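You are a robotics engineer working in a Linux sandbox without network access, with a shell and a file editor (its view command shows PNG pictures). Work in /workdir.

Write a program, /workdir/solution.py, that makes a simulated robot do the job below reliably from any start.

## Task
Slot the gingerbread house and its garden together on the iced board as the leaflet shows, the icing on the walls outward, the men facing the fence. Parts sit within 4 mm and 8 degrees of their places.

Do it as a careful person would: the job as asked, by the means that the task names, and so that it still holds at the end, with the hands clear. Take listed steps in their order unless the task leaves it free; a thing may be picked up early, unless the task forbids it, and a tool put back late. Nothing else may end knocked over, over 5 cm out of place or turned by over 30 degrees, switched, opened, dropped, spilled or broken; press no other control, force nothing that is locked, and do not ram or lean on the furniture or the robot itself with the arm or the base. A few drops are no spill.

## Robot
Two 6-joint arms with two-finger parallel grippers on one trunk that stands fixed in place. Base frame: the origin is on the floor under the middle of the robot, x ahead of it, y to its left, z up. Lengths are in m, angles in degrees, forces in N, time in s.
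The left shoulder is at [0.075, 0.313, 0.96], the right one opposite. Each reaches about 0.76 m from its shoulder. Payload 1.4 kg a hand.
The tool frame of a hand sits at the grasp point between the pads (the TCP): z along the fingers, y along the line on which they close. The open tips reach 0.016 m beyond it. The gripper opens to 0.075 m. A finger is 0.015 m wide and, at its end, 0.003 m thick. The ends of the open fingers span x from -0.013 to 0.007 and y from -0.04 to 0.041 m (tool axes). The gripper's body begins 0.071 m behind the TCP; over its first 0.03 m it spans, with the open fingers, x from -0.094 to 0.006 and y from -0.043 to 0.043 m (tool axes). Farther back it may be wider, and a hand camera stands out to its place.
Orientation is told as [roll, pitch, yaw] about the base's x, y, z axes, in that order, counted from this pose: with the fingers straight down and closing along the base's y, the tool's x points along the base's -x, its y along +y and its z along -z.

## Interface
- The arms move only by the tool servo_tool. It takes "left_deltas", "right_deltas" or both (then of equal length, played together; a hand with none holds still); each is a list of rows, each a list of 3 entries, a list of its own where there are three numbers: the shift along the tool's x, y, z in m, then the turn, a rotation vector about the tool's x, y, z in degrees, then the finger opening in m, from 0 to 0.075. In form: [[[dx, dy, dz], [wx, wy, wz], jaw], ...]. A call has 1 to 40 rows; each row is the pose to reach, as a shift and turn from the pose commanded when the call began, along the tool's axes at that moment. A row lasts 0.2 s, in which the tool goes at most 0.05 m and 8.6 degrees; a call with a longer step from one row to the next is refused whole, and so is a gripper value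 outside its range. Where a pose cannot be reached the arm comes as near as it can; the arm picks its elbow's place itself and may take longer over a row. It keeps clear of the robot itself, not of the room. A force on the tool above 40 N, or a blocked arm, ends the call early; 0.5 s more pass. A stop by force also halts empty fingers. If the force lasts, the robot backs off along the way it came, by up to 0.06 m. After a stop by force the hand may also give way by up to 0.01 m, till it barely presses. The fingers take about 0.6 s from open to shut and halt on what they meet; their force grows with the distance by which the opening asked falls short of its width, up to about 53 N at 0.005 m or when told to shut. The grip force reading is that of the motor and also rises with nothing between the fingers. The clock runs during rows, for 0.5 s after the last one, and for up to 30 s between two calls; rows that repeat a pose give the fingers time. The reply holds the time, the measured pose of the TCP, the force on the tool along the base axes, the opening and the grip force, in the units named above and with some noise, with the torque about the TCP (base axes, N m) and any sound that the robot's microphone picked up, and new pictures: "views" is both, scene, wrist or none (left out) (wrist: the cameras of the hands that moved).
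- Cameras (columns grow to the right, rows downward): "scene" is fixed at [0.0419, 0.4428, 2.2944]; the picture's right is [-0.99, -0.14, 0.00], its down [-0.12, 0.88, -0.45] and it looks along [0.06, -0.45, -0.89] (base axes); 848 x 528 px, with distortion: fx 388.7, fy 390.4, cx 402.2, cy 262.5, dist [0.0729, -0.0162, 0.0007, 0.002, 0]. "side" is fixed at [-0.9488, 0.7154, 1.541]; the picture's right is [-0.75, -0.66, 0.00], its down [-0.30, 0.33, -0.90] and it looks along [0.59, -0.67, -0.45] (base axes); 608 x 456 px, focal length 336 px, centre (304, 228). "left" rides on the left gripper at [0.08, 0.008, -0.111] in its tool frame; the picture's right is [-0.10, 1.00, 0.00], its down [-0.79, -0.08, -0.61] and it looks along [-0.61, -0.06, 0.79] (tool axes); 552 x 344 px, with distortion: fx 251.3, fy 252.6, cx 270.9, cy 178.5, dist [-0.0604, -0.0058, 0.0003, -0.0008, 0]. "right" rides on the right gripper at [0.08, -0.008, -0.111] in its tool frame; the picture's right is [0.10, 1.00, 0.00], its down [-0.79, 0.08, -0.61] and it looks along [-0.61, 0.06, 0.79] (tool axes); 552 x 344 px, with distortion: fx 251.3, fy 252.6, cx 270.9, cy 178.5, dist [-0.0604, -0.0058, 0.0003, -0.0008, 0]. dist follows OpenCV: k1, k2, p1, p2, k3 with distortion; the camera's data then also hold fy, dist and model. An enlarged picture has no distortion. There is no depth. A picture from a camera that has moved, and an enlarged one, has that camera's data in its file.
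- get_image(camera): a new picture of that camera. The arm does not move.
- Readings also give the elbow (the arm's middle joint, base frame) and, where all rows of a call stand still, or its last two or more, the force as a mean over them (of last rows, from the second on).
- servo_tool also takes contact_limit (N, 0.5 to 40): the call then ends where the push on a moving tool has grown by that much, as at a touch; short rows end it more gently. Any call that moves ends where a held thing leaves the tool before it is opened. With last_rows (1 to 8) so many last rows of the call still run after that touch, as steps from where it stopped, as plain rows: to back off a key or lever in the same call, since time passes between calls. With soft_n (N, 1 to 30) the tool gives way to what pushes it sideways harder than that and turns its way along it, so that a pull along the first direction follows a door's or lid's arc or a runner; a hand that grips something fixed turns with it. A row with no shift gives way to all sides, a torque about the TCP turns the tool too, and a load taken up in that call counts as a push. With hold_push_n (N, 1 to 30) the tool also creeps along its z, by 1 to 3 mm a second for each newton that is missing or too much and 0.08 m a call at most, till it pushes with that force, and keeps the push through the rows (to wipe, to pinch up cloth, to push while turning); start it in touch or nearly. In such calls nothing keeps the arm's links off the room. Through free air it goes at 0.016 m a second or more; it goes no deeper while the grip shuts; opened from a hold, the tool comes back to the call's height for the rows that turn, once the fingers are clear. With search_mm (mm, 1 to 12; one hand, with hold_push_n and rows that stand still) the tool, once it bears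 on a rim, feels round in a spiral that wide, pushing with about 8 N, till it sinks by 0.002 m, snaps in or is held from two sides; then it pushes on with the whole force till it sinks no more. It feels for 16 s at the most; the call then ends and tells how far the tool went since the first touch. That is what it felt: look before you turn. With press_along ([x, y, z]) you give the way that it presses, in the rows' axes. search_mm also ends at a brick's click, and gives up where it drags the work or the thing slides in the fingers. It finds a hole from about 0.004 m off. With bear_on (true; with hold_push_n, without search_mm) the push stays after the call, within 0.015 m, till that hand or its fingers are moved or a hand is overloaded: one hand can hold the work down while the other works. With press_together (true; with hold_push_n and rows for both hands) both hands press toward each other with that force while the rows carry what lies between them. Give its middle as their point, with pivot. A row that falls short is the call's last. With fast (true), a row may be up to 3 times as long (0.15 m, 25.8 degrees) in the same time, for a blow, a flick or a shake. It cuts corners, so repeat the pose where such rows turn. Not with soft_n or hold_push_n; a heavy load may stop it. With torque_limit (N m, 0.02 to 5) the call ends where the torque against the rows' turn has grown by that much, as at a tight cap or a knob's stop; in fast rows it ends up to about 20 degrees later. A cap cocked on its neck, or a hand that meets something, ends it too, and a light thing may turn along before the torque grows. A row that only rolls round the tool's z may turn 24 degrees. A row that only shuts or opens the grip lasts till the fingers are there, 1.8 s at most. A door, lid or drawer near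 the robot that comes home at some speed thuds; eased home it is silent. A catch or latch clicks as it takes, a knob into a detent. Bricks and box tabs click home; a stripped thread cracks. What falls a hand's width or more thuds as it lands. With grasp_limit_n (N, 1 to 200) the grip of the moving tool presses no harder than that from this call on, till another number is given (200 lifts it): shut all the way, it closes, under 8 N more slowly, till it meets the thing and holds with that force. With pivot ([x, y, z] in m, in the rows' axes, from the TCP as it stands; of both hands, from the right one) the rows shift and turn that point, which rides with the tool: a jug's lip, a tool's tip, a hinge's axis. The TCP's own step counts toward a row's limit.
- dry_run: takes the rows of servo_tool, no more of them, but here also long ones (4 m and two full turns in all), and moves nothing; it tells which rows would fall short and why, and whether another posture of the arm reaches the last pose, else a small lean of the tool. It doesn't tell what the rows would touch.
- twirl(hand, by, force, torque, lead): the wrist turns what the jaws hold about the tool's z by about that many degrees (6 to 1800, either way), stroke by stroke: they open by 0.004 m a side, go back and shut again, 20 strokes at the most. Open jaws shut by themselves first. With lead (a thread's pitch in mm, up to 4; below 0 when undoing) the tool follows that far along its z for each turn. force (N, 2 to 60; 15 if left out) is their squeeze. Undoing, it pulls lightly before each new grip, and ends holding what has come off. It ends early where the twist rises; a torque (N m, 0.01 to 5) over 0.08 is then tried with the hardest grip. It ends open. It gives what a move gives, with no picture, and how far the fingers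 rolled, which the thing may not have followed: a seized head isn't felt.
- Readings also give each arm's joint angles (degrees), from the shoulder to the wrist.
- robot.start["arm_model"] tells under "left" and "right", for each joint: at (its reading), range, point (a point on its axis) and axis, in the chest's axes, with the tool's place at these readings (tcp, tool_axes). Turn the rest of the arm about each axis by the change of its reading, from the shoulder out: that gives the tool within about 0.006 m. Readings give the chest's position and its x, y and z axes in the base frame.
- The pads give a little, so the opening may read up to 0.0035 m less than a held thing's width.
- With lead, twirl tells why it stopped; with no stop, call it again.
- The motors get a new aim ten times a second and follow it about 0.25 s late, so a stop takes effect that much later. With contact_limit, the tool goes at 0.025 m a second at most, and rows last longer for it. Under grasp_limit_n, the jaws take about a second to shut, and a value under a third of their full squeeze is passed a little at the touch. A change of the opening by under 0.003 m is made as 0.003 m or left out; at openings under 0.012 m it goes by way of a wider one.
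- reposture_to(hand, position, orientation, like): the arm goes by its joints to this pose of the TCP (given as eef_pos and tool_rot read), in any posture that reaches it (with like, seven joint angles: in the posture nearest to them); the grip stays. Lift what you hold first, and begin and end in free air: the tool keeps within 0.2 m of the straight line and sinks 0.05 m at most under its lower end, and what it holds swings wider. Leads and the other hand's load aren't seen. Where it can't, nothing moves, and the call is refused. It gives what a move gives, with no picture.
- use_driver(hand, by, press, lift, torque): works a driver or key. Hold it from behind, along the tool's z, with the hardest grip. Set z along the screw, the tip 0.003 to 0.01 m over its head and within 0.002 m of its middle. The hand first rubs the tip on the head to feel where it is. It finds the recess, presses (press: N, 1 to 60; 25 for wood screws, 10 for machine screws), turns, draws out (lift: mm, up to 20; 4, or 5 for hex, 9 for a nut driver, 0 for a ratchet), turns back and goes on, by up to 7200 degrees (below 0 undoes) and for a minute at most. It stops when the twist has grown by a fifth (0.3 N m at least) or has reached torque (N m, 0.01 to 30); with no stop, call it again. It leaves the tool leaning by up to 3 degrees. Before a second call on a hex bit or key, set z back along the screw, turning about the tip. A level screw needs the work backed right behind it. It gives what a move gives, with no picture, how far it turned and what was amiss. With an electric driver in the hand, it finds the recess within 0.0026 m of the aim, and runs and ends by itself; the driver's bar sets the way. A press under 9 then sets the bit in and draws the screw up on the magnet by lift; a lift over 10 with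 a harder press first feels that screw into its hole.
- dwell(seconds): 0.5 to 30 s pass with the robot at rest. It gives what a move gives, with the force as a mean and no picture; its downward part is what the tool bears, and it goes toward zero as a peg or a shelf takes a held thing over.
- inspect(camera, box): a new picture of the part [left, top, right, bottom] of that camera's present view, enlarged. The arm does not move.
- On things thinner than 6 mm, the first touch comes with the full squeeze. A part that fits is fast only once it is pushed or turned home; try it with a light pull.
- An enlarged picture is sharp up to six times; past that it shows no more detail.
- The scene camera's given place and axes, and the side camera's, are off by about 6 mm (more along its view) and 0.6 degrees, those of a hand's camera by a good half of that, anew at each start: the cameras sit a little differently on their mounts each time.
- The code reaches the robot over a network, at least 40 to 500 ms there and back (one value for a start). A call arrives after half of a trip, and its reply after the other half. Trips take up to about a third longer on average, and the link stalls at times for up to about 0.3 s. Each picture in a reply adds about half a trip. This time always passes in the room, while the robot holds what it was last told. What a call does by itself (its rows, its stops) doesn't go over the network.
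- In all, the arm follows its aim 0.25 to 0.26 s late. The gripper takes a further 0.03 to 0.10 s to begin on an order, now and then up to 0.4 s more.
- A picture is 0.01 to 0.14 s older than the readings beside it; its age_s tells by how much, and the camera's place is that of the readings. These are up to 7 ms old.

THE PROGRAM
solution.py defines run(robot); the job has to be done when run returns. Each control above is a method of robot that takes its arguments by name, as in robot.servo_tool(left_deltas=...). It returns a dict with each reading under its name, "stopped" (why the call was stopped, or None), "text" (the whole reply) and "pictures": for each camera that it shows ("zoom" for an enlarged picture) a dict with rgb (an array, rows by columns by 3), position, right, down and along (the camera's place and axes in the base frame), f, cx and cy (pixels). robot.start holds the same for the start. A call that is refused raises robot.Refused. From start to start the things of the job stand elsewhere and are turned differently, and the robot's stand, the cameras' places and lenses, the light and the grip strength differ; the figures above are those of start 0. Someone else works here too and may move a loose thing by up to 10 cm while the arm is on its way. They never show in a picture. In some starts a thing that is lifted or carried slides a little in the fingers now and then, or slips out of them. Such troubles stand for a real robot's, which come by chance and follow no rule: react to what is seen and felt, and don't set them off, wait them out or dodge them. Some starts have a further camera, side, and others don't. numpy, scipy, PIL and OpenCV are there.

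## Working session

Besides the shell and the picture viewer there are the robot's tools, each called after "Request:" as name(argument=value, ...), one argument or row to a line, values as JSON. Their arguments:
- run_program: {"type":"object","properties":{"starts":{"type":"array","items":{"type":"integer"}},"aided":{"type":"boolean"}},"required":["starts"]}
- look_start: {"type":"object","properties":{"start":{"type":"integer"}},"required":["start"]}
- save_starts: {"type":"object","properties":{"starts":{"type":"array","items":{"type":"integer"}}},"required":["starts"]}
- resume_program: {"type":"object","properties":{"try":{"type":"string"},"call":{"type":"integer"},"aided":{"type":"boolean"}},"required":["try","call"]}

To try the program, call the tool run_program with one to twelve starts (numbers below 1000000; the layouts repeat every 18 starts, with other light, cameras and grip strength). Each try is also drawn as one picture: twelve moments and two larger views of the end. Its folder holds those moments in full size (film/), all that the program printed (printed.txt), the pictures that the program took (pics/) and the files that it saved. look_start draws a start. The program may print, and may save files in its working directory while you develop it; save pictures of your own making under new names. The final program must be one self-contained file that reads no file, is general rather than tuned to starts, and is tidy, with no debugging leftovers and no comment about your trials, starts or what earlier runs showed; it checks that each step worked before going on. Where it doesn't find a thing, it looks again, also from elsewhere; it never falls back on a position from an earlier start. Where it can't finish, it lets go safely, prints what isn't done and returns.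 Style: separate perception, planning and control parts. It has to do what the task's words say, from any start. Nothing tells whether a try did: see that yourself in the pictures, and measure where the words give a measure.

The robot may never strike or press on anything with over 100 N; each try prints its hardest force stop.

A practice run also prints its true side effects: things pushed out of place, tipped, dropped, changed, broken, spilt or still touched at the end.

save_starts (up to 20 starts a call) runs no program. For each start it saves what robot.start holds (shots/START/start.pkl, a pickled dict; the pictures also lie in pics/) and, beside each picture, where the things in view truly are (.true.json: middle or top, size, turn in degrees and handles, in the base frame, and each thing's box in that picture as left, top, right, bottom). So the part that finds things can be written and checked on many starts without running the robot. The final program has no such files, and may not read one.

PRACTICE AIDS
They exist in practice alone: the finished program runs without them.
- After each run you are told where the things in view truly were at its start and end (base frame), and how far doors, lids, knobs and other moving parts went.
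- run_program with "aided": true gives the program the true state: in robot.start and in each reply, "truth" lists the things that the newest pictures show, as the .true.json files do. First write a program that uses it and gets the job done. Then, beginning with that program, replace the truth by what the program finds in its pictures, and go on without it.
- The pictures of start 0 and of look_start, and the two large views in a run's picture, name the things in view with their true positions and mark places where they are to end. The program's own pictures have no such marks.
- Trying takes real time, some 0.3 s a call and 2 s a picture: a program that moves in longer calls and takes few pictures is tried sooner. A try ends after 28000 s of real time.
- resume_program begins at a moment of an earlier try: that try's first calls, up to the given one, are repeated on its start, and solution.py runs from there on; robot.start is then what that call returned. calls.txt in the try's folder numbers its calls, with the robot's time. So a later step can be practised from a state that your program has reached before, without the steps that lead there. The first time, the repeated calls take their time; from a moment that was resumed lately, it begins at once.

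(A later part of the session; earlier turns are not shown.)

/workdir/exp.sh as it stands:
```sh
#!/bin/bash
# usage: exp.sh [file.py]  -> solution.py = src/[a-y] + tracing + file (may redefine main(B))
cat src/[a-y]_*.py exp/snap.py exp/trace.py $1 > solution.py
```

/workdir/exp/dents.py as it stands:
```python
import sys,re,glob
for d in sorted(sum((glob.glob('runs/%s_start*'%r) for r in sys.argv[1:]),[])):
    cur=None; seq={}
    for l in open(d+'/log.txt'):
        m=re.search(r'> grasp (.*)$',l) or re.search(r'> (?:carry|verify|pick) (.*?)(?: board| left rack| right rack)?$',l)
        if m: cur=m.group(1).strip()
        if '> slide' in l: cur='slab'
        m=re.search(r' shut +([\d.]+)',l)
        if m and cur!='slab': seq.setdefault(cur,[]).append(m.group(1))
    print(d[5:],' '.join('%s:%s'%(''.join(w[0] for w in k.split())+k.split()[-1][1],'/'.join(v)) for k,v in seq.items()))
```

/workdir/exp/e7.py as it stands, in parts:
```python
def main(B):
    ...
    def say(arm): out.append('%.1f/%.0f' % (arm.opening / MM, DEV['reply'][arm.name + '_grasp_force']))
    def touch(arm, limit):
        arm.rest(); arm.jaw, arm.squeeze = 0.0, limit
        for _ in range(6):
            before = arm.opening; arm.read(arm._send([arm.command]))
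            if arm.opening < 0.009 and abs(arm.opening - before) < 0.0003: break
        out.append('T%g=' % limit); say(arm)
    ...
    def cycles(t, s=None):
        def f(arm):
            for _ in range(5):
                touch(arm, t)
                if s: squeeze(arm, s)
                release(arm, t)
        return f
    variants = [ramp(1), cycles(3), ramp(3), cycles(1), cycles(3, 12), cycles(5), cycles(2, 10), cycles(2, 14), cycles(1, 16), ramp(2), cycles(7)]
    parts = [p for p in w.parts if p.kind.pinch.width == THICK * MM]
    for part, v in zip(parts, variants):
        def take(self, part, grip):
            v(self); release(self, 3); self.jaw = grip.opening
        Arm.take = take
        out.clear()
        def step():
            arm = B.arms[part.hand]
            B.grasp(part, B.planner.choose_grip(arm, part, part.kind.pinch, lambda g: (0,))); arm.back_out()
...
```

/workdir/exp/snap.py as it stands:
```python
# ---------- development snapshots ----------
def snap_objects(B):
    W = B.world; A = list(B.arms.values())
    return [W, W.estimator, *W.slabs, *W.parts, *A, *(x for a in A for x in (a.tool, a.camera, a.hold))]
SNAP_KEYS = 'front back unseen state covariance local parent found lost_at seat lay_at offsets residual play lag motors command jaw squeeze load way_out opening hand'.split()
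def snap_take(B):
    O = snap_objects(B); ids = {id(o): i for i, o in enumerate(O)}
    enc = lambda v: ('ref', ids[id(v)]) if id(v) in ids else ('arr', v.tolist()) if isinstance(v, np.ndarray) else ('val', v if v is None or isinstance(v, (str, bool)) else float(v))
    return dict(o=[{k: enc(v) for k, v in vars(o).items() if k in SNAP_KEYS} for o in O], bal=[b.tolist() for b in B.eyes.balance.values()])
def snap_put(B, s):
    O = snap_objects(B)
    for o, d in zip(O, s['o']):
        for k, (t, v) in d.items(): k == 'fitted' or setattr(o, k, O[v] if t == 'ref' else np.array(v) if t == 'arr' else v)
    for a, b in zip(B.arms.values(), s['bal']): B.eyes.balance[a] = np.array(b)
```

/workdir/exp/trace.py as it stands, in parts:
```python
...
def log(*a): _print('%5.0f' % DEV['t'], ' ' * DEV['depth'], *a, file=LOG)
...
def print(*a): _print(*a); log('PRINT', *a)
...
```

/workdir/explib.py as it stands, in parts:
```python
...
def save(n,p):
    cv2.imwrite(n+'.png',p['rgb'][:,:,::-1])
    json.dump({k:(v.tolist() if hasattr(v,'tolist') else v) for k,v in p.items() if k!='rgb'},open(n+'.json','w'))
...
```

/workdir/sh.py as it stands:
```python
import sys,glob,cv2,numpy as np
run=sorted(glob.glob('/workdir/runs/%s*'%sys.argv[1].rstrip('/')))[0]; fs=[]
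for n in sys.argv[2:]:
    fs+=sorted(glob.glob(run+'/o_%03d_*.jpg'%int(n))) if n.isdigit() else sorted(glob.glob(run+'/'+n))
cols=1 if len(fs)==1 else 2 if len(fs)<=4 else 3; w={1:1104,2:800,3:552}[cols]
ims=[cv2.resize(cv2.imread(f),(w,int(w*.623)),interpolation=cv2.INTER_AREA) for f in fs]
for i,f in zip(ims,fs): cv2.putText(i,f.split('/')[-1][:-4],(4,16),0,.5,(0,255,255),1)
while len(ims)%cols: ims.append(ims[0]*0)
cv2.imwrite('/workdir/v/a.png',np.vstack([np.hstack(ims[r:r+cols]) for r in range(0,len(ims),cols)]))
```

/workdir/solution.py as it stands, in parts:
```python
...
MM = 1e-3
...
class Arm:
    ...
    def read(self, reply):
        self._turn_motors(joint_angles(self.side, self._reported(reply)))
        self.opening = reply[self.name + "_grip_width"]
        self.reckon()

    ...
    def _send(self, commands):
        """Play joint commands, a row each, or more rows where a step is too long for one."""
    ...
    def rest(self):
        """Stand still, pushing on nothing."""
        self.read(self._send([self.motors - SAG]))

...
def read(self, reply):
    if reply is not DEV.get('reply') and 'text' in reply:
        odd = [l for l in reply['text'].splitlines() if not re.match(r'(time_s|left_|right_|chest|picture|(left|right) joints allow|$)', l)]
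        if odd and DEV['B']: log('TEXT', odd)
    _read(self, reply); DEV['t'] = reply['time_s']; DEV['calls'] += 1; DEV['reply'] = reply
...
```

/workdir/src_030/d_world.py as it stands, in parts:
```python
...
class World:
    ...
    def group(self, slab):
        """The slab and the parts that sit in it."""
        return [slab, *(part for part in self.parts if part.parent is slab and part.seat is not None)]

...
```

```bash
cd /workdir; cat exp/e6.py | head -40; for d in runs/026_start14 runs/026_start28; do cut -c1-260 $d/printed.txt | head -8; done
```

```text
class Done(Exception): pass
def jaws(arm, rows, limit):
    r = arm.robot.servo_tool(**{arm.name + '_deltas': [[[0, 0, 0], [0, 0, 0], j * MM] for j in rows]}, views='none', grasp_limit_n=limit)
    arm.read(r); arm.jaw = rows[-1] * MM; return '%.1f/%.0f' % (arm.opening / MM, r[arm.name + '_grasp_force'])
def crush_test(B, part, asks, how):
    arm = B.arms[part.hand]; _p = Arm.pinch; out = []
    def pinch(self, width, squeeze=0):
        self.set_jaw(0.016)
        for a in asks:
            if how == 'A': s = jaws(arm, [12, 8.2, a, a, a], 200)
            if how == 'B': jaws(arm, [a, a, a], 7); s = jaws(arm, [a, a, a], 22)
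            if how == 'C': s = jaws(arm, [a, a, a, a, a], 18)
            out.append('%g:%s' % (a, s)); jaws(arm, [16, 16], 200)
        raise Done()
    Arm.pinch = pinch
    try: B.pick(arm, part, B.world.racks[part.hand], part.home)
    except Done: print(part.name, how, *out)
    except Setback as e: print(part.name, e)
    Arm.pinch = _p; arm.back_out()
def main(B):
    W = B.world; P = W.parts; P[7].lies = False; B.survey()
    asks = (5, 4.5, 4, 4, 3.5, 3.5, 3.5, 3, 3, 3, 2.5, 2.5, 2, 2, 5)
    crush_test(B, P[0], asks, 'A'); crush_test(B, P[11], asks, 'A'); crush_test(B, P[1], asks, 'B'); crush_test(B, P[10], asks, 'C')
door gable A 5:3.9/54 4.5:4.1/3 4:4.3/0 4:4.2/0 3.5:4.0/7 3.5:2.7/54 3.5:3.4/4 3:3.4/3 3:3.9/0 3:3.6/0 2.5:3.3/8 2.5:2.6/54 2:3.3/9 2:3.3/9 5:4.3/0
right man A 5:4.0/53 4.5:4.2/2 4:4.2/3 4:4.8/0 3.5:4.3/0 3.5:3.2/54 3.5:4.1/0 3:2.9/54 3:3.4/6 3:3.4/6 2.5:2.7/54 2.5:3.4/7 2:3.3/11 2:3.3/10 5:5.2/0
window gable B 5:6.0/10 4.5:5.8/15 4:5.5/15 4:5.5/15 3.5:4.8/15 3.5:4.6/7 3.5:4.6/8 3:4.5/15 3:4.3/15 3:4.2/8 2.5:4.0/16 2.5:3.9/22 2:3.9/20 2:3.9/21 5:5.6/0
left man C 5:4.3/54 4.5:5.6/0 4:4.5/7 4:4.4/12 3.5:4.5/7 3.5:4.4/12 3.5:3.9/20 3:4.1/13 3:4.8/0 3:4.1/8 2.5:4.0/12 2.5:3.9/13 2:3.9/17 2:3.9/16 5:4.3/0
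t 326 calls 179 real 462 cpu 19 fitted: 0000000000000000
door gable A 5:4.0/56 4.5:5.0/0 4:3.7/3 4:3.7/3 3.5:3.7/2 3.5:3.7/3 3.5:3.7/3 3:3.4/6 3:3.4/7 3:3.4/2 2.5:3.4/8 2.5:2.5/56 2:3.1/11 2:3.4/9 5:4.0/0
right man A 5:4.0/56 4.5:5.0/0 4:4.7/0 4:3.7/3 3.5:4.0/0 3.5:3.7/6 3.5:3.7/2 3:3.7/5 3:3.7/5 3:2.8/56 2.5:2.8/56 2.5:3.4/9 2:3.4/11 2:3.4/11 5:5.0/0
window gable B 5:6.2/10 4.5:5.9/16 4:5.3/15 4:5.0/5 3.5:5.0/10 3.5:5.0/10 3.5:5.0/11 3:4.7/16 3:4.7/16 3:4.7/16 2.5:4.3/21 2.5:4.0/16 2:4.0/21 2:4.0/15 5:5.3/0
left man C 5:5.9/0 4.5:5.0/9 4:3.7/55 4:5.0/0 3.5:4.0/3 3.5:4.0/5 3.5:4.0/4 3:3.1/56 3:3.7/5 3:3.4/7 2.5:3.4/8 2.5:3.4/7 2:3.4/13 2:3.4/22 5:4.7/0
t 384 calls 179 real 539 cpu 19 fitted: 0000000000000000
```

```bash
cd /workdir && python - <<'EOF'
s=open('exp/e7.py').read()
a=s.index('    def touch(arm'); b=s.index('    parts = [p for')
s=s[:a]+'''    def call(arm, ask, limit, n=3):
        arm.jaw, arm.squeeze = ask * MM, limit
        arm.read(arm._send([arm.command] * n)); say(arm)
    def release(arm, limit=200):
        arm.jaw, arm.squeeze = 0.018, 7
        for _ in range(4):
            arm.read(arm._send([arm.command]))
            if arm.opening > 0.015: break
    def recipe(*steps):
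        def f(arm):
            out.append(str(steps).replace(' ', '')); arm.rest(); release(arm)
            for _ in range(5):
                for s in steps: call(arm, *s)
                release(arm); out.append('|')
        return f
    variants = [recipe((5.5, 200)), recipe((6, 200)), recipe((5.5, 7, 6)), recipe((6, 7, 6), (0, 18)), recipe((6, 200), (0, 7), (0, 18)),
                recipe((9, 200), (5.5, 200)), recipe((5.5, 18, 5)), recipe((5, 7, 6)), recipe((6.2, 200), (0, 18)), recipe((5, 200)), recipe((6, 18, 5), (5, 18))]
'''+s[b:]
open('exp/e8.py','w').write(s)
EOF
./exp.sh exp/e8.py && python -c "import ast;ast.parse(open('solution.py').read())"
```

```text
(no output)
```

Request:
run_program(
  starts=[4,14,3],
)

```text
start 4: the program ran to its end; ended at 307 s after 173 calls; force stops 0; side effects: house tree b on the floor; house wall l broken; house fence l is still touched; house fence r is still touched; picture: runs/032_start4/film.png
truly, at the start (base frame, m): iced cake board middle [0.428, 0.06, 0.752], turned 180.0 degrees; door gable middle [0.514, 0.375, 0.807], turned -90.0 degrees; window gable middle [0.474, -0.327, 0.807], turned -92.0 degrees; gingerbread wall middle [0.454, 0.375, 0.781], turned -90.0 degrees; gingerbread wall middle [0.414, -0.324, 0.781], turned -92.0 degrees; gingerbread door middle [0.399, 0.305, 0.774], turned -90.0 degrees; short tree biscuit middle [0.514, 0.26, 0.779], turned -90.0 degrees; tall tree biscuit middle [0.479, -0.212, 0.788], turned -92.0 degrees; gingerbread man middle [0.454, 0.26, 0.784], turned -90.0 degrees; gingerbread man middle [0.42, -0.209, 0.784], turned -92.0 degrees; gingerbread fence middle [0.399, 0.39, 0.768], turned -90.0 degrees; gingerbread fence middle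 [0.359, -0.337, 0.768], turned -92.0 degrees; short peppermint stick middle [0.399, 0.24, 0.775], turned -90.0 degrees; short peppermint stick middle [0.365, -0.187, 0.775], turned -92.0 degrees; gingerbread roof middle [0.315, 0.446, 0.769], turned 33.0 degrees; gingerbread roof middle [0.27, -0.34, 0.769], turned 34.0 degrees
truly, at the end (base frame, m): iced cake board middle [0.428, 0.06, 0.752], turned 180.0 degrees; door gable middle [0.444, 0.499, 0.752], turned 132.0 degrees; window gable middle [0.283, -0.49, 0.743], turned -1.0 degrees; gingerbread wall middle [0.451, 0.403, 0.766], turned -73.0 degrees; gingerbread wall middle [0.318, -0.457, 0.748], turned 27.0 degrees; gingerbread door middle [0.397, 0.317, 0.77], turned -90.0 degrees; short tree biscuit middle [0.331, 0.53, 0.749], turned -21.0 degrees; tall tree biscuit middle [0.009, -0.324, 0.003], turned -48.0 degrees; gingerbread man middle [0.237, 0.428, 0.743], turned -7.0 degrees; gingerbread man middle [0.433, -0.209, 0.783], turned -92.0 degrees; gingerbread fence middle [0.295, 0.418, 0.949], turned 0.0 degrees; gingerbread fence middle [0.353, -0.337, 0.809], turned -91.0 degrees; short peppermint stick middle [0.399, 0.24, 0.775], turned -90.0 degrees; short peppermint stick middle [0.368, -0.187, 0.775], turned -92.0 degrees; gingerbread roof middle [0.313, 0.454, 0.769], turned 32.0 degrees; gingerbread roof middle [0.276, -0.322, 0.769], turned 36.0 degrees
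door gable: the left arm stopped (stopped in row 3 (left hand): the held thing left the tool; the commanded pose is now the measured one)
window gable: the right arm stopped (stopped in row 2 (right hand): the held thing left the tool; the commanded pose is now the measured one)
left wall: the left arm stopped (stopped in row 5 (left hand): the held thing left the tool; the commanded pose is now the measured one)
right wall: the right arm stopped (stopped in row 5 (right hand): the held thing left the tool; the commanded pose is now the measured one)
door: the left arm stopped (stopped in row 2 (left hand): the held thing left the tool; the commanded pose is now the measured one)
short tree: the left arm stopped (stopped in row 3 (left hand): the held thing left the tool; the commanded pose is now the measured one)
tall tree: the right arm stopped (stopped in row 3 (right hand): the held thing left the tool; the commanded pose is now the measured one)
left man: the left arm stopped (stopped in row 3 (left hand): the held thing left the tool; the commanded pose is now the measured one)
left fence: the left arm stopped (stopped in row 3 (left hand): the held thing left the tool; the commanded pose is now the measured one)
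right fence: the right arm stopped (stopped in row 2 (right hand): the held thing left the tool; the commanded pose is now the measured one)
t 307 calls 160 real 446 cpu 12 fitted: 0000000000000000

start 14: the program ran to its end; ended at 340 s after 212 calls; force stops 0; side effects: house fence l is still touched; house fence r is still touched; picture: runs/032_start14/film.png
truly, at the start (base frame, m): iced cake board middle [0.376, -0.021, 0.752], turned -82.0 degrees; door gable middle [0.464, 0.325, 0.807], turned -90.0 degrees; window gable middle [0.464, -0.365, 0.807], turned -90.0 degrees; gingerbread wall middle [0.404, 0.325, 0.781], turned -90.0 degrees; gingerbread wall middle [0.404, -0.365, 0.781], turned -90.0 degrees; gingerbread door middle [0.349, 0.255, 0.774], turned -90.0 degrees; short tree biscuit middle [0.464, 0.21, 0.779], turned -90.0 degrees; tall tree biscuit middle [0.464, -0.25, 0.788], turned -90.0 degrees; gingerbread man middle [0.404, 0.21, 0.784], turned -90.0 degrees; gingerbread man middle [0.404, -0.25, 0.784], turned -90.0 degrees; gingerbread fence middle [0.349, 0.34, 0.768], turned -90.0 degrees; gingerbread fence middle [0.349, -0.38, 0.768], turned -90.0 degrees; short peppermint stick middle [0.349, 0.19, 0.775], turned -90.0 degrees; short peppermint stick middle [0.349, -0.23, 0.775], turned -90.0 degrees; gingerbread roof middle [0.274, 0.325, 0.769], turned -90.0 degrees; gingerbread roof middle [0.245, -0.411, 0.769], turned 136.0 degrees
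truly, at the end (base frame, m): iced cake board middle [0.376, -0.021, 0.752], turned -82.0 degrees; door gable middle [0.299, 0.411, 0.757], turned 2.0 degrees; window gable middle [0.389, -0.514, 0.743], turned -169.0 degrees; gingerbread wall middle [0.435, 0.482, 0.746], turned -172.0 degrees; gingerbread wall middle [0.398, -0.365, 0.78], turned -90.0 degrees; gingerbread door middle [0.351, 0.255, 0.774], turned -90.0 degrees; short tree biscuit middle [0.361, 0.498, 0.746], turned 66.0 degrees; tall tree biscuit middle [0.588, -0.452, 0.742], turned 86.0 degrees; gingerbread man middle [0.271, 0.487, 0.746], turned 108.0 degrees; gingerbread man middle [0.41, -0.25, 0.784], turned -90.0 degrees; gingerbread fence middle [0.325, 0.417, 0.946], turned -2.0 degrees; gingerbread fence middle [0.35, -0.386, 0.812], turned -90.0 degrees; short peppermint stick middle [0.35, 0.19, 0.775], turned -90.0 degrees; short peppermint stick middle [0.353, -0.23, 0.775], turned -90.0 degrees; gingerbread roof middle [0.275, 0.325, 0.769], turned -90.0 degrees; gingerbread roof middle [0.246, -0.41, 0.769], turned 135.0 degrees
door gable: the left arm stopped (stopped in row 3 (left hand): the held thing left the tool; the commanded pose is now the measured one)
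window gable: the right arm stopped (stopped in row 3 (right hand): the held thing left the tool; the commanded pose is now the measured one)
left wall: the left arm stopped (stopped in row 3 (left hand): the held thing left the tool; the commanded pose is now the measured one)
short tree: the left arm stopped (stopped in row 3 (left hand): the held thing left the tool; the commanded pose is now the measured one)
tall tree: the right arm stopped (stopped in row 5 (right hand): the held thing left the tool; the commanded pose is now the measured one)
left man: the left arm stopped (stopped in row 3 (left hand): the held thing left the tool; the commanded pose is now the measured one)
left fence: the left arm stopped (stopped in row 2 (left hand): the held thing left the tool; the commanded pose is now the measured one)
right fence: the right arm stopped (stopped in row 5 (right hand): the held thing left the tool; the commanded pose is now the measured one)
t 340 calls 199 real 518 cpu 16 fitted: 0000000000000000

start 3: the program ran to its end; ended at 362 s after 220 calls; force stops 0; side effects: house man b on the floor; house fence l is still touched; house fence r is still touched; picture: runs/032_start3/film.png
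truly, at the start (base frame, m): iced cake board middle [0.433, -0.01, 0.752], turned -93.0 degrees; door gable middle [0.514, 0.325, 0.807], turned -90.0 degrees; window gable middle [0.51, -0.367, 0.807], turned -88.0 degrees; gingerbread wall middle [0.454, 0.325, 0.781], turned -90.0 degrees; gingerbread wall middle [0.45, -0.368, 0.781], turned -88.0 degrees; gingerbread door middle [0.399, 0.255, 0.774], turned -90.0 degrees; short tree biscuit middle [0.514, 0.21, 0.779], turned -90.0 degrees; tall tree biscuit middle [0.507, -0.252, 0.788], turned -88.0 degrees; gingerbread man middle [0.454, 0.21, 0.784], turned -90.0 degrees; gingerbread man middle [0.447, -0.253, 0.784], turned -88.0 degrees; gingerbread fence middle [0.399, 0.34, 0.768], turned -90.0 degrees; gingerbread fence middle [0.395, -0.385, 0.768], turned -88.0 degrees; short peppermint stick middle [0.399, 0.19, 0.775], turned -90.0 degrees; short peppermint stick middle [0.391, -0.235, 0.775], turned -88.0 degrees; gingerbread roof middle [0.321, 0.281, 0.769], turned -168.0 degrees; gingerbread roof middle [0.32, -0.372, 0.769], turned -88.0 degrees
truly, at the end (base frame, m): iced cake board middle [0.433, -0.01, 0.752], turned -93.0 degrees; door gable middle [0.257, 0.479, 0.743], turned 3.0 degrees; window gable middle [0.281, -0.424, 0.819], turned -179.0 degrees; gingerbread wall middle [0.308, 0.371, 0.76], turned 11.0 degrees; gingerbread wall middle [0.445, -0.37, 0.781], turned -88.0 degrees; gingerbread door middle [0.399, 0.255, 0.774], turned -90.0 degrees; short tree biscuit middle [0.515, 0.21, 0.779], turned -90.0 degrees; tall tree biscuit middle [0.502, -0.252, 0.788], turned -89.0 degrees; gingerbread man middle [0.327, 0.453, 0.747], turned -24.0 degrees; gingerbread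 man middle [0.941, -1.056, 0.003], turned -79.0 degrees; gingerbread fence middle [0.312, 0.419, 0.951], turned 0.0 degrees; gingerbread fence middle [0.39, -0.384, 0.805], turned -88.0 degrees; short peppermint stick middle [0.399, 0.19, 0.775], turned -90.0 degrees; short peppermint stick middle [0.387, -0.235, 0.775], turned -88.0 degrees; gingerbread roof middle [0.321, 0.28, 0.769], turned -169.0 degrees; gingerbread roof middle [0.316, -0.372, 0.769], turned -88.0 degrees
door gable: the left arm stopped (stopped in row 3 (left hand): the held thing left the tool; the commanded pose is now the measured one)
window gable: the right arm stopped (stopped in row 3 (right hand): the held thing left the tool; the commanded pose is now the measured one)
left wall: the left arm stopped (stopped in row 4 (left hand): the held thing left the tool; the commanded pose is now the measured one)
left man: the left arm stopped (stopped in row 3 (left hand): the held thing left the tool; the commanded pose is now the measured one)
right man: the right arm stopped (stopped in row 3 (right hand): the held thing left the tool; the commanded pose is now the measured one)
left fence: the left arm stopped (stopped in row 3 (left hand): the held thing left the tool; the commanded pose is now the measured one)
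right fence: the right arm stopped (stopped in row 5 (right hand): the held thing left the tool; the commanded pose is now the measured one)
t 362 calls 206 real 482 cpu 13 fitted: 0000000000000000
```

```bash
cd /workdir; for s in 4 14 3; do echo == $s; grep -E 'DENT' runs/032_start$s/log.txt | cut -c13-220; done
```

```text
== 4
door gable ((5.5,200),)
window gable ((6,200),)
left wall ((5.5,7,6),)
right wall ((6,7,6),(0,18))
door ((6,200),(0,7),(0,18))
short tree ((9,200),(5.5,200)) 8.7/0
tall tree ((5.5,18,5),)
left man ((5,7,6),) 6.1/7 | 6.1/8 |
right man ((6.2,200),(0,18)) 6.7/7 4.9/17 | 6.1/0 4.3/18 | 6.7/0 4.3/19 | 6.7/0 4.3/19 | 6.7/0 4.3/19 |
left fence ((5,200),)
right fence ((6,18,5),(5,18))
== 14
door gable ((5.5,200),)
window gable ((6,200),)
left wall ((5.5,7,6),)
right wall ((6,7,6),(0,18)) 6.7/8 5.2/17 | 6.4/0 4.7/17 | 5.4/0 4.4/16 | 6.8/0 4.4/18 | 6.7/0 4.4/17 |
door ((6,200),(0,7),(0,18)) 6.7/6 6.7/6 5.3/16 | 6.5/0 5.0/7 4.7/15 | 5.3/0 4.4/6 4.2/15 | 6.4/0 4.4/9 4.2/15 | 6.4/0 4.4/9 4.2/16 |
short tree ((9,200),(5.5,200)) 8.4/0 6.7/12 | 9.5/0
tall tree ((5.5,18,5),)
left man ((5,7,6),) 6.2/6 | 6.0/7 | 6.0/6 | 6.0/7 |
right man ((6.2,200),(0,18)) 6.8/8 5.2/16 | 6.4/0 4.6/16 | 5.2/0 4.2/16 | 6.4/0 4.2/17 | 6.4/0 4.2/18 |
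left fence ((5,200),) 6.6/11 | 5.7/9 |
right fence ((6,18,5),(5,18))
== 3
door gable ((5.5,200),)
window gable ((6,200),)
left wall ((5.5,7,6),)
right wall ((6,7,6),(0,18)) 7.0/5 6.0/18 | 6.5/4 5.3/16 | 6.0/0 4.8/18 | 5.8/1 4.8/18 | 7.4/0 4.8/19 |
door ((6,200),(0,7),(0,18)) 6.7/4 6.0/6 5.5/16 | 6.0/3 6.0/4 5.3/16 | 6.5/0 5.3/9 5.0/16 | 6.0/0 5.0/8 4.8/16 | 5.8/0 5.0/9 4.8/16 |
short tree ((9,200),(5.5,200)) 9.6/0 6.7/10 | 9.6/0 6.7/13 | 9.6/0 6.7/10 | 9.6/0 6.7/10 | 9.6/0 5.5/46 |
tall tree ((5.5,18,5),) 6.0/38 | 6.0/37 | 6.2/6 | 5.8/42 | 7.2/0 |
left man ((5,7,6),) 6.7/9 | 6.0/7 |
right man ((6.2,200),(0,18))
left fence ((5,200),) 6.7/9 | 6.0/7 | 6.0/10 |
right fence ((6,18,5),(5,18))
```

```bash
cd /workdir
awk '$1>=440 && $1<=900' runs/030_start14/log.txt | grep -v -E '^ *[0-9]+ +(choose_view|track|set_jaw|> grasp|carry|allow_for|grip|shut) ' | cut -c1-175 | awk '!/ (push|line) /||($1>575&&$1<700)' | head -90
```

```text
  445    enter  False corner [-3.6  1.8 33.6] aim [0. 0.] 
  450   work_home  True 
  450    set_straight  [0.3 -0.1 -0.1 -0.1 0.1 -0.0] 
  454  > verify right wall left
  454   examine left right wall 0.91 [-0.2 3.0 -0.0 -6.2 0.5 -0.3] OFF #36 
  464   examine right right wall 1.00 [-0.4 0.2 0.8 -0.1 -0.2 -0.2] sits #37 
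  464  > verify door gable
  474   examine left door gable 0.76 [-0.8 0.6 -0.1 -0.1 -1.0 -0.3] sits #38 
  474  > verify window gable left
  474   examine left window gable 0.82 [-0.4 0.8 0.2 -0.2 -0.4 -1.4] sits #39 
  474  > carry door board
  485     refit_seated left door True 0.50 [0.0 -0.0 -0.0 0.4 0.0 -0.0]  
  518    align left right door board True 0.83 hold [0.4 -0.0 0.4 0.3 0.2 0.9]  #40 #41 (0.6s)
  518   > work_home 
  525    enter  True corner [-1.5 -4.1  4.6] aim [0. 0.] 
  526   work_home  True 
  529    set_straight  [-0.2 2.4 -0.1 -0.5 -0.1 -0.2] 
  533  > verify door right
  533   examine right door 0.92 [0.5 0.5 0.2 -1.0 0.4 -1.6] sits #42 
  533  > carry left roof board
  548     refit_loose left left roof True 1.04 mid [257.1 326.7 770.5] yaw -88 up [ -0.2   0.  100. ] #43 
  570    align left right left roof board True 0.75 hold [0.8 -0.5 1.0 0.7 -0.0 -0.4] [-0.4 -0.4 0.1 -0.4 -0.2 0.1] [0.3 0.1 0.1 0.5 0.1 -0.2] #44 #45 (0.8s)
  578    align left left roof board True 0.73 hold [0.8 -0.6 1.0 0.7 -0.1 -0.4] [0.0 -0.4 0.0 -3.3 -0.0 0.0] [0.0 -0.0 -0.0 -0.5 0.0 -0.1] #46  
  578   > work_home 
  579    line  [3.4 -0.5 21.8 0.2 -0.5 0.2] 
  581    push  [2.7 -1.2 15.6 0.3 -0.4 0.1] 
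  582    line  [3.4 -1.1 13.8 0.2 -0.7 0.2] 
  583    line  [2.1 -2.1 14.2 -0.0 -0.4 0.1] 
  584    push  [-2.1 -4.0 11.0 -0.4 0.4 -0.0] 
  585    push  [-3.4 -7.9 9.8 -1.1 0.3 -0.2] 
  586    push  [-3.5 -7.0 8.4 -1.0 0.3 -0.3] 
  587    line  [-0.0 0.3 14.2 0.1 -0.1 -0.1] 
  589    push  [0.2 -1.9 10.9 -0.3 -0.1 -0.0] 
  590    push  [-2.3 -4.3 9.1 -0.7 0.2 0.0] 
  591    push  [-2.8 -4.2 8.2 -0.7 0.3 -0.3] 
  592    line  [0.2 -2.6 12.9 0.3 0.0 0.1] 
  593    push  [-0.3 -6.7 9.8 -0.6 0.1 0.0] 
  594    push  [-1.5 -8.2 7.9 -1.0 0.2 0.0] 
  596    push  [-1.5 -7.6 7.5 -0.8 0.2 -0.1] 
  597    line  [0.2 -2.1 13.7 0.1 -0.0 -0.0] 
  598    push  [-0.0 -5.2 10.1 -0.7 -0.2 -0.1] 
  599    push  [-1.2 -6.5 8.1 -0.8 0.0 -0.1] 
  600    push  [-1.8 -6.4 7.8 -0.8 0.2 -0.1] 
  602    line  [0.8 0.5 14.1 -0.0 -0.2 0.1] 
  603    push  [-0.1 -0.6 10.9 -0.1 -0.1 0.1] 
  604    push  [-1.8 -3.6 9.0 -1.0 0.2 0.2] 
  605    push  [-1.4 -3.3 8.2 -0.8 0.2 0.0] 
  606    line  [0.3 -4.1 13.4 0.3 0.0 0.2] 
  607    push  [0.2 -7.7 10.5 -0.6 -0.2 0.3] 
  608    push  [-0.3 -8.6 8.9 -0.6 -0.1 0.2] 
  610    push  [-0.9 -8.7 8.5 -0.7 0.1 -0.0] 
  610   work_home  False 
  610  PRINT left roof: it does not go in
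  612   line  [-0.0 -1.7 27.0 0.0 -0.6 0.2] 
  612  > carry left roof board
  619    align left right left roof board True 0.77 hold [1.2 -1.0 2.4 -2.3 -3.5 3.4] [-0.3 -0.2 0.1 -2.8 0.1 0.1] [-0.1 0.3 0.1 3.1 0.2 0.1] #47 #48 (0.8s)
  626    align left left roof board True 0.70 hold [1.3 -1.3 2.2 -2.7 -3.6 3.4] [-0.1 0.3 0.0 3.8 -0.0 0.1] [-0.0 0.4 0.0 4.3 0.0 -0.0] #49  
  626   > work_home 
  628    line  [2.3 1.1 21.9 0.3 -0.3 0.1] 
  629    push  [2.8 0.1 16.4 0.1 -0.6 0.4] 
  630    line  [-0.7 -1.1 14.6 -0.1 0.3 0.1] 
  632    push  [2.8 0.5 10.6 0.2 -0.4 0.3] 
  633    push  [2.3 -2.0 9.2 -0.4 -0.5 0.4] 
  634    push  [0.4 -3.0 7.5 -0.7 -0.2 -0.0] 
  635    line  [4.5 3.9 13.5 0.3 -0.6 0.2] 
  636    line  [2.3 2.9 14.3 0.2 -0.4 0.1] 
  637    line  [1.6 1.8 14.6 0.1 -0.3 0.1] 
  638    push  [2.0 1.1 10.1 0.1 -0.4 0.1] 
  640    push  [0.8 -1.5 8.8 -0.6 -0.2 0.2] 
  641    push  [0.3 -2.0 7.8 -0.8 -0.1 0.0] 
  642    line  [4.0 -0.7 14.1 0.3 -0.6 0.3] 
  643    line  [-0.9 -3.4 14.9 -0.2 0.2 -0.1] 
  644    push  [0.5 -2.4 10.4 -0.1 -0.0 -0.0] 
  645    push  [0.2 -4.9 8.8 -0.7 -0.2 -0.1] 
  646    push  [-0.6 -5.3 7.5 -0.9 0.1 -0.2] 
  648    line  [1.6 0.4 14.0 0.3 -0.5 0.2] 
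  649    push  [3.3 0.9 9.6 0.1 -0.6 0.4] 
  650    push  [1.5 -1.9 8.2 -0.4 -0.4 0.5] 
  651    push  [1.1 -1.6 7.7 -0.4 -0.3 0.4] 
  652    line  [2.5 3.3 14.2 0.2 -0.7 0.1] 
  653    line  [2.3 3.7 13.7 0.1 -0.3 0.4] 
  654    line  [1.8 3.4 14.1 0.1 -0.2 0.2] 
  656    push  [3.5 2.7 9.6 -0.2 -0.8 0.4] 
  657    push  [1.5 0.8 8.3 -0.5 -0.4 0.2] 
  658    push  [1.2 1.0 7.8 -0.4 -0.4 0.1] 
  659    line  [2.4 -3.0 15.1 0.0 -0.7 0.2] 
  660    push  [0.8 -2.3 10.5 0.3 -0.1 0.2] 
  662    push  [3.2 -5.0 8.5 -0.5 -0.7 0.3] 
  663    push  [2.2 -5.2 7.0 -0.6 -0.5 0.1] 
  663   work_home  False 
```

```bash
cd /workdir && awk '$1>=664 && $1<=1000' runs/030_start14/log.txt | grep -v -E '^ *[0-9]+ +(choose_view|track|set_jaw|> grasp|carry|allow_for|grip|push|line|> work) ' | cut -c1-175 | head -24; echo; awk '$1>=340 && $1<=660' runs/030_start2/log.txt | grep -v -E '^ *[0-9]+ +(choose_view|track|set_jaw|> grasp|carry|allow_for|push|line|> work|shut|refit_s)' | cut -c1-150 | head -40
```

```text
  665  > carry left roof board
  672    align left right left roof board True 0.72 hold [4.0 -1.2 4.2 -3.5 -17.7 4.3] [0.2 -0.4 0.1 -3.6 -0.2 0.1] [-0.2 -0.2 0.2 2.7 0.0 0.0] #50 #51 (0.8s)
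  679    align left left roof board True 0.71 hold [4.1 -1.2 4.2 -3.7 -17.7 4.3] [0.2 -0.4 0.1 -3.6 -0.2 0.1] [-0.0 0.5 0.0 4.3 -0.0 0.1] #52  
  679   > work_home 
  688   work_home  True 
  691    set_straight  [-0.0 1.2 -0.0 -0.4 0.3 0.0] 
  694  > verify left roof
  697   examine left left roof 0.52 [-0.1 -1.1 -0.7 0.0 -0.8 -0.3] sits #53 
  700   examine left left roof 0.46 [-0.7 -1.1 -0.8 -0.0 0.3 -0.3] sits #54 
  700  > carry right roof board
  708     refit_loose right right roof True 0.99 mid [ 257.2 -410.6  770.1] yaw 138 up [ -0.3   0.1 100. ] #55 
  722     shut  19.6 
  734    align right left right roof board True 0.88 hold [-0.9 0.1 1.6 -0.2 -0.2 -0.3] [0.8 -0.5 -0.1 -0.3 0.4 -0.1] #56 #57 
  743    align right right roof board True 0.82 hold [-0.9 0.1 1.8 -0.0 -0.1 -0.4] [0.8 -0.5 -0.1 -0.3 0.4 -0.1] #58  
  743   > work_home 
  776   work_home  False 
  776  PRINT right roof: it does not go in
  779  > carry right roof board
  786    align right left right roof board True 0.79 hold [0.8 -0.2 2.9 -0.7 -2.9 3.6] [1.3 0.6 0.2 -0.2 -0.0 0.0] #59 #60 (0.9s)
  795    align right right roof board True 0.77 hold [0.7 -0.2 3.0 -0.5 -2.9 3.7] [1.3 0.6 0.2 -0.2 -0.0 0.0] #61  
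  795   > work_home 
  829   work_home  False 
  829  PRINT right roof: it does not go in
  831  > carry right roof board

  343  slide board 0.365 0.001 -71.0 (16.9s)
  343  > carry door gable board
  343      grip left std score 14.4 lean 0 open 31
  371    align left right door gable board True 0.74 hold [-0.1 0.5 1.0 -0.3 0.0 -0.3]  #29 #30 
  380    align left door gable board True 0.85 hold [-0.1 0.5 1.0 0.6 0.0 -0.2]  #31  
  386    enter  True corner [-0.4 -3.5  8.8] aim [0. 0.] 
  396    enter  True corner [ 2.  -3.8  2.4] aim [2. 0.] 
  398   work_home  True 
  400    set_straight  [-0.2 -0.3 -0.0 0.0 0.1 0.1] 
  404  > verify door gable
  408   examine left door gable 0.76 [1.1 -12.5 -1.4 12.3 0.2 -0.7] OFF #32 
  412   examine left door gable 0.79 [0.2 -12.4 -0.8 11.2 0.1 -0.4] OFF #33 
  412      grip left std score 15.6 lean 0 open 31
  433    set_straight  [0.1 -0.7 0.0 -0.0 0.1 0.2] 
  441   examine left door gable 0.74 [0.5 1.5 0.1 -0.5 -0.1 -0.2] sits #34 
  441  > carry window gable board
  441      grip right std score 11.4 lean 15 open 31
  480    align right left window gable board True 0.87 hold [-1.5 -0.6 5.0 0.7 0.1 0.0]  #35 #36 
  490    align right window gable board True 0.71 hold [-1.5 -0.6 5.0 -0.5 0.1 -0.5]  #37  
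  496    enter  True corner [-0.4  1.9  8. ] aim [0. 0.] 
  507    enter  True corner [-0.1  1.8  6. ] aim [2. 0.] 
  517    enter  True corner [-4.6  1.9  5.4] aim [-2.  0.] 
  520   work_home  True 
  524    set_straight  [-2.0 1.0 -0.5 -0.2 0.1 0.2] 
  528  > verify window gable
  533   examine right window gable 0.49 [0.4 -1.2 -0.3 0.6 -0.0 0.5] sits #38 
  539    find right board False 0.78,0.78,0.78,0.82,0.83,0.18,0.31 0.367 0.002 -71.2 [ 1.   0.1 -0.6 -0.2  1.1  1.2] #39 (0.7s)
  539   examine right window gable 0.38 [0.4 -1.2 -0.3 0.6 -0.0 0.5] sits #40 
  539  > carry left wall board
  539      grip left std score 5.9 lean 30 open 31
  575      find left board False 0.70,0.71,0.71,0.66,0.17,0.24,0.16,0.23,0.17 0.367 0.002 -71.2 [-1.1  0.6 -0.9  2.5  0.5  0.9] #41 (1.0s)
  575    align left right left wall board True 0.56 hold [2.5 -0.1 2.4 -0.0 -1.4 -1.0] [-0.2 -0.1 -0.6 0.1 0.0 -0.0] [0.5 -0.6 -0.3 0.6 -0.0 0.5] #42 
  590    enter  False corner [ 2.9  2.3 33.9] aim [0. 0.] 
  613   work_home  True 
  617    set_straight  [1.2 -1.2 -0.6 0.3 0.3 -0.1] 
  621   find right board False 0.75,0.75,0.80,0.77,0.78,0.19,0.23,0.24,0.51 0.366 0.002 -71.2 [ 1.   0.  -0.6 -0.1  1.1  1.1] #44 (0.9s)
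  621  > verify left wall right
  621   examine right left wall 0.57 [4.2 0.1 4.8 -0.1 6.3 -0.4] OFF #45 
  631   examine left left wall 0.90 [5.1 0.1 4.0 0.4 5.3 -2.7] OFF #46 
  635    find left board False 0.72,0.74,0.72,0.73,0.68,0.72,0.22,0.19,0.20 0.366 0.002 -71.2 [-1.   0.6 -0.8  2.4  0.5  0.9] #47 (1.0s)
```

```bash
cd /workdir && cat > exp/xs.py <<'EOF'
import sys,re,glob
want=sys.argv[1].split(',')
for name in want:
  print('==',name)
  for d in sorted(sum((glob.glob('runs/%s_start*'%r) for r in sys.argv[2:]),[])):
    cur=None; out=[]
    for l in open(d+'/log.txt'):
        m=re.search(r'> (?:carry|verify) (.*?)(?: board| left rack| right rack)?$',l)
        if m: cur=m.group(1).strip() if 'board' in l else None
        m=re.search(r' enter .*corner \[([-\d. ]+)\]',l)
        if m and cur==name: v=m.group(1).split(); out.append('%s,%s(%s)'%tuple(x.rstrip('.') for x in v))
        m=re.search(r' work_home +(True|False)',l)
        if m and cur==name: out.append(m.group(1)[0])
    if out: print(d[5:].replace('_start','/'),' '.join(out)[:110])
EOF
python exp/xs.py "door gable,window gable" 027 028 030
```

```text
== door gable
027/12 -1,-3.3(2) T
027/14 0.4,-3(8) T
027/17 0.5,-2.8(4.7) T
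027/3 -0.6,-3.2(3) T
027/6 -1.3,-2.7(9.9) 1.1,-2.4(9.1) -3.2,-2.8(7.3) F 0.4,1.4(0.9) T
027/9 -0.4,-3.5(8.7) 0.3,-3.4(8) -3.1,-3.6(9) F 1,8.5(10.7) -0.9,-2.8(2) T
028/11 -1.8,-2.7(1.5) T
028/13 0.6,-1.7(9.8) 2.1,-1.2(7.9) -2.5,-1.8(7.8) F 1.5,1.6(2) T
028/16 -1.4,-4.2(2.1) T
028/2 -2.7,-4.1(5.7) -1,-3.6(5.3) -2.3,-3.5(5.4) F 0.3,-4.5(7.8) T
028/5 -1.9,-3.2(2.2) T -1.8,0.3(1.2) T
028/7 1.4,-2.9(9.1) 2.3,-3(8.7) -4.9,-2.3(6.8) F -2.9,2.9(9.1) 1.6,2.9(10.1) -2.9,3.1(3.8) T
030/13 1,-0.5(5.3) 1.2,-0.5(7.3) -1.6,-0.2(7) T 6.7,7.9(12.5) 0.3,1.8(2.3) T
030/14 -0.4,-3.1(1.2) T
030/17 -0.7,-3.2(4.2) T
030/2 -0.4,-3.5(8.8) 2,-3.8(2.4) T
030/4 -0.5,-2.4(9.5) 0.2,-3.6(2.1) T
030/8 -0.8,-4.5(2.4) T
== window gable
027/12 -1.6,3.3(-0.2) T
027/14 -1,1.7(1.3) T
027/17 0,3.7(1.2) T
027/3 -2.6,3.3(0.9) T
027/6 0.5,6.5(10.3) 0.2,3(1.7) T
027/9 -1.1,2.1(1.3) T
028/11 -1.1,4.3(0.7) T
028/13 -1,3.5(2.8) T
028/16 -0.5,3.1(0) T
028/2 -1.2,3.3(7.8) 1.2,2.6(6.7) -4.4,3.2(4.6) F -1.6,1.1(-0.3) T
028/5 -2,4.6(0.6) T
028/7 -1.6,2.9(-0.5) T
030/13 -2.1,0(9.9) 1.2,0.5(6.9) -5.3,1(5.8) T -0,2.7(0.3) T
030/14 5.6,1.6(11.4) 2.7,1.8(8.6) -3.8,0.7(8.8) F -1.4,2.7(0.9) T
030/17 -0.8,2.8(1.6) T
030/2 -0.4,1.9(8) -0.1,1.8(6) -4.6,1.9(5.4) T
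030/4 -1,1.7(8.5) 0.3,1.6(7) -4,2(5.6) F -1.1,-2.1(10.1) 0.2,-2.2(10.5) -3.5,-1(2.2) T
030/8 -1.9,4.4(-0.3) T
```

```bash
cd /workdir && python sh.py 030_start14 'o_053_exam_z*' 'o_057_watch.jpg' >/dev/null; python -c "
from PIL import Image; im=Image.open('v/a.png'); print(im.size); im.thumbnail((1300,700)); im.save('v/a.png')"
```

```text
(1600, 498)
```

View /workdir/v/a.png

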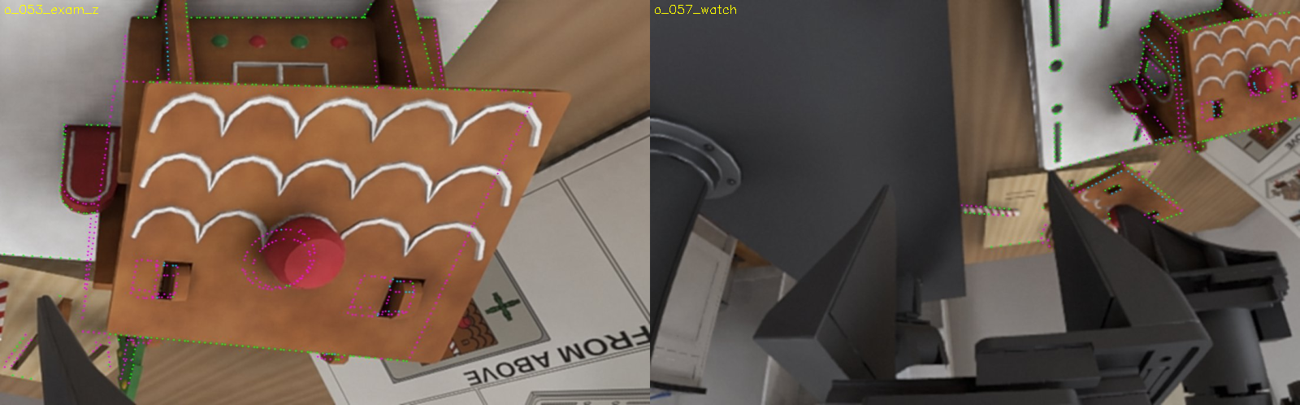

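```bash
cd /workdir
awk '$1>=635 && $1<=1700' runs/030_start2/log.txt | grep -E 'PRINT|grip |choose_meeting|examine|> carry|work_home  [TF]|> find|> slide' | cut -c1-110 | head -44; echo; grep -E 'PRINT|choose_handle|> slide|slide .*[0-9]$|  from ' runs/030_start13/log.txt | cut -c1-110 | head -40
```

```text
  635   examine left left wall 0.86 [6.4 1.1 3.6 -0.9 5.8 -1.9] OFF #48 
  635  PRINT left wall: it is not down in its place
  635  > carry left wall board
  635      grip left std score 7.0 lean 0 open 31
  671    choose_meeting left right face1 score -9.8 lean 15 open 31 (1.9s)
  725    choose_meeting right left face2 score -18.6 lean 45 open 31 (2.5s)
  776    choose_meeting left right face1 score -14.1 lean 20 open 31 (2.1s)
  827    choose_meeting right left std score -5.1 lean 30 open 31 
  862  PRINT left wall: no hand holds it the right way
  863  > carry left wall board
  920   work_home  True 
  929   examine right left wall 0.48 [-0.1 0.0 0.1 0.0 0.2 0.4] sits #66 
  939   examine left left wall 0.90 [5.5 0.0 5.1 2.1 6.2 -0.2] OFF #68 
  946   examine left left wall 0.98 [5.9 3.2 4.5 -1.4 5.8 -0.8] OFF #69 
  946  PRINT left wall: it is not down in its place
  946  > carry left wall board
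  946      grip left std score 6.8 lean 10 open 31
  974  PRINT left wall: the left arm stopped (stopped in row 7 (left hand): the held thing left the tool; the 
  978  > find left wall
  981   examine left left wall 0.38 [0.0 0.0 0.0 0.0 0.0 0.0] sits #72 
  988   examine left left wall 0.55 [3.6 -0.5 5.7 0.7 6.5 -0.4] OFF #74 
 1321  > carry left wall board
 1321      grip left std score 6.8 lean 10 open 31
 1332  PRINT left wall: it is not where it was
 1332  > find left wall
 1340   examine left left wall 0.38 [0.0 0.0 0.0 0.0 0.0 0.0] sits #110 
 1347   examine left left wall 0.62 [4.5 0.4 7.2 0.9 6.6 -1.2] OFF #112 
 1347  > carry left wall board
 1347      grip left std score 7.0 lean 0 open 31
 1385    choose_meeting left right face1 score -9.8 lean 15 open 31 (2.4s)
 1444    choose_meeting right left std score -5.0 lean 30 open 31 
 1541   work_home  False 
 1541  PRINT left wall: it does not go in
 1545  > carry left wall board
 1597   work_home  True 
 1604   examine right left wall 0.82 [-0.3 2.9 0.5 -5.7 0.7 -0.3] OFF #129 
 1614   examine left left wall 0.94 [0.4 2.1 -0.5 -0.4 0.1 1.3] sits #130 
 1622   examine left door gable 0.72 [0.3 -4.1 -0.9 3.7 -0.1 -0.2] OFF #131 
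 1627   examine left door gable 0.56 [0.6 -4.2 0.0 3.8 0.1 0.2] OFF #132 
 1627      grip left std score 15.8 lean 0 open 31
 1654   examine left door gable 0.71 [-0.3 1.5 -0.1 -0.8 -0.1 -0.8] sits #133 
 1667   examine right window gable 0.84 [-0.3 -0.3 -0.0 0.5 -0.0 0.6] sits #134 
 1667  > carry right wall board
 1667      grip right std score 5.9 lean 15 open 31

  103  > slide right rack
  103    from 0.616 -0.490 -92.0 to [ 500.  -490.5]
  145   PRINT ridge stick: it does not go in
  172   PRINT ridge stick: it does not go in
  205   choose_handle right rack right [  -5.  -115.    25.1] lean -15 n 9 
  241  > slide left rack
  241    from 0.636 0.204 -92.6 to [500.  239.9]
  241   choose_handle left rack left [   5. -115.   24.] lean 0 n 11 
  258  PRINT left rack: the left arm stopped (stopped in row 1 (left hand): the force on the tool passed its l
  265  > slide left rack
  265    from 0.633 0.205 -92.5 to [500.  239.9]
  265   choose_handle left rack left [   5. -115.   24.] lean 0 n 11 
  307  > slide board
  307    from 0.503 -0.142 -17.7 to [ 368.1 -103.8]
  307   choose_handle board right [-40.  40.   7.] lean 0 n 18 
  322  PRINT board: the fingers have met something
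  324  > slide board
  324    from 0.503 -0.142 -17.7 to [ 368.1 -103.6]
  324   choose_handle board right [-40.  40.   7.] lean 0 n 18 
  332  PRINT board: the fingers have met something
  334  > slide board
  334    from 0.503 -0.143 -17.8 to [ 368.1 -103.9]
  334   choose_handle board right [-40.  40.   7.] lean 0 n 18 
  342  PRINT board: the fingers have met something
  344  > slide board
  344    from 0.502 -0.143 -17.8 to [ 368.1 -104.3]
  344   choose_handle board right [-40.  40.   7.] lean 0 n 18 
  351  PRINT board: the fingers have met something
  353  > slide board
  353    from 0.502 -0.143 -17.8 to [ 368.1 -104.5]
  353   choose_handle board right [-40.  40.   7.] lean 0 n 18 
  359  PRINT board: the fingers have met something
  361  > slide board
  361    from 0.502 -0.143 -17.8 to [ 368.1 -104.6]
  361   choose_handle board left [ 0.  40.   6.8] lean -45 n 18 
  380  PRINT board: the fingers have met something
  381  > slide board
  381    from 0.502 -0.144 -17.9 to [ 368.1 -105.4]
  381   choose_handle board right [-40.  40.   7.] lean 0 n 18 
  399  PRINT board: the fingers have met something
```

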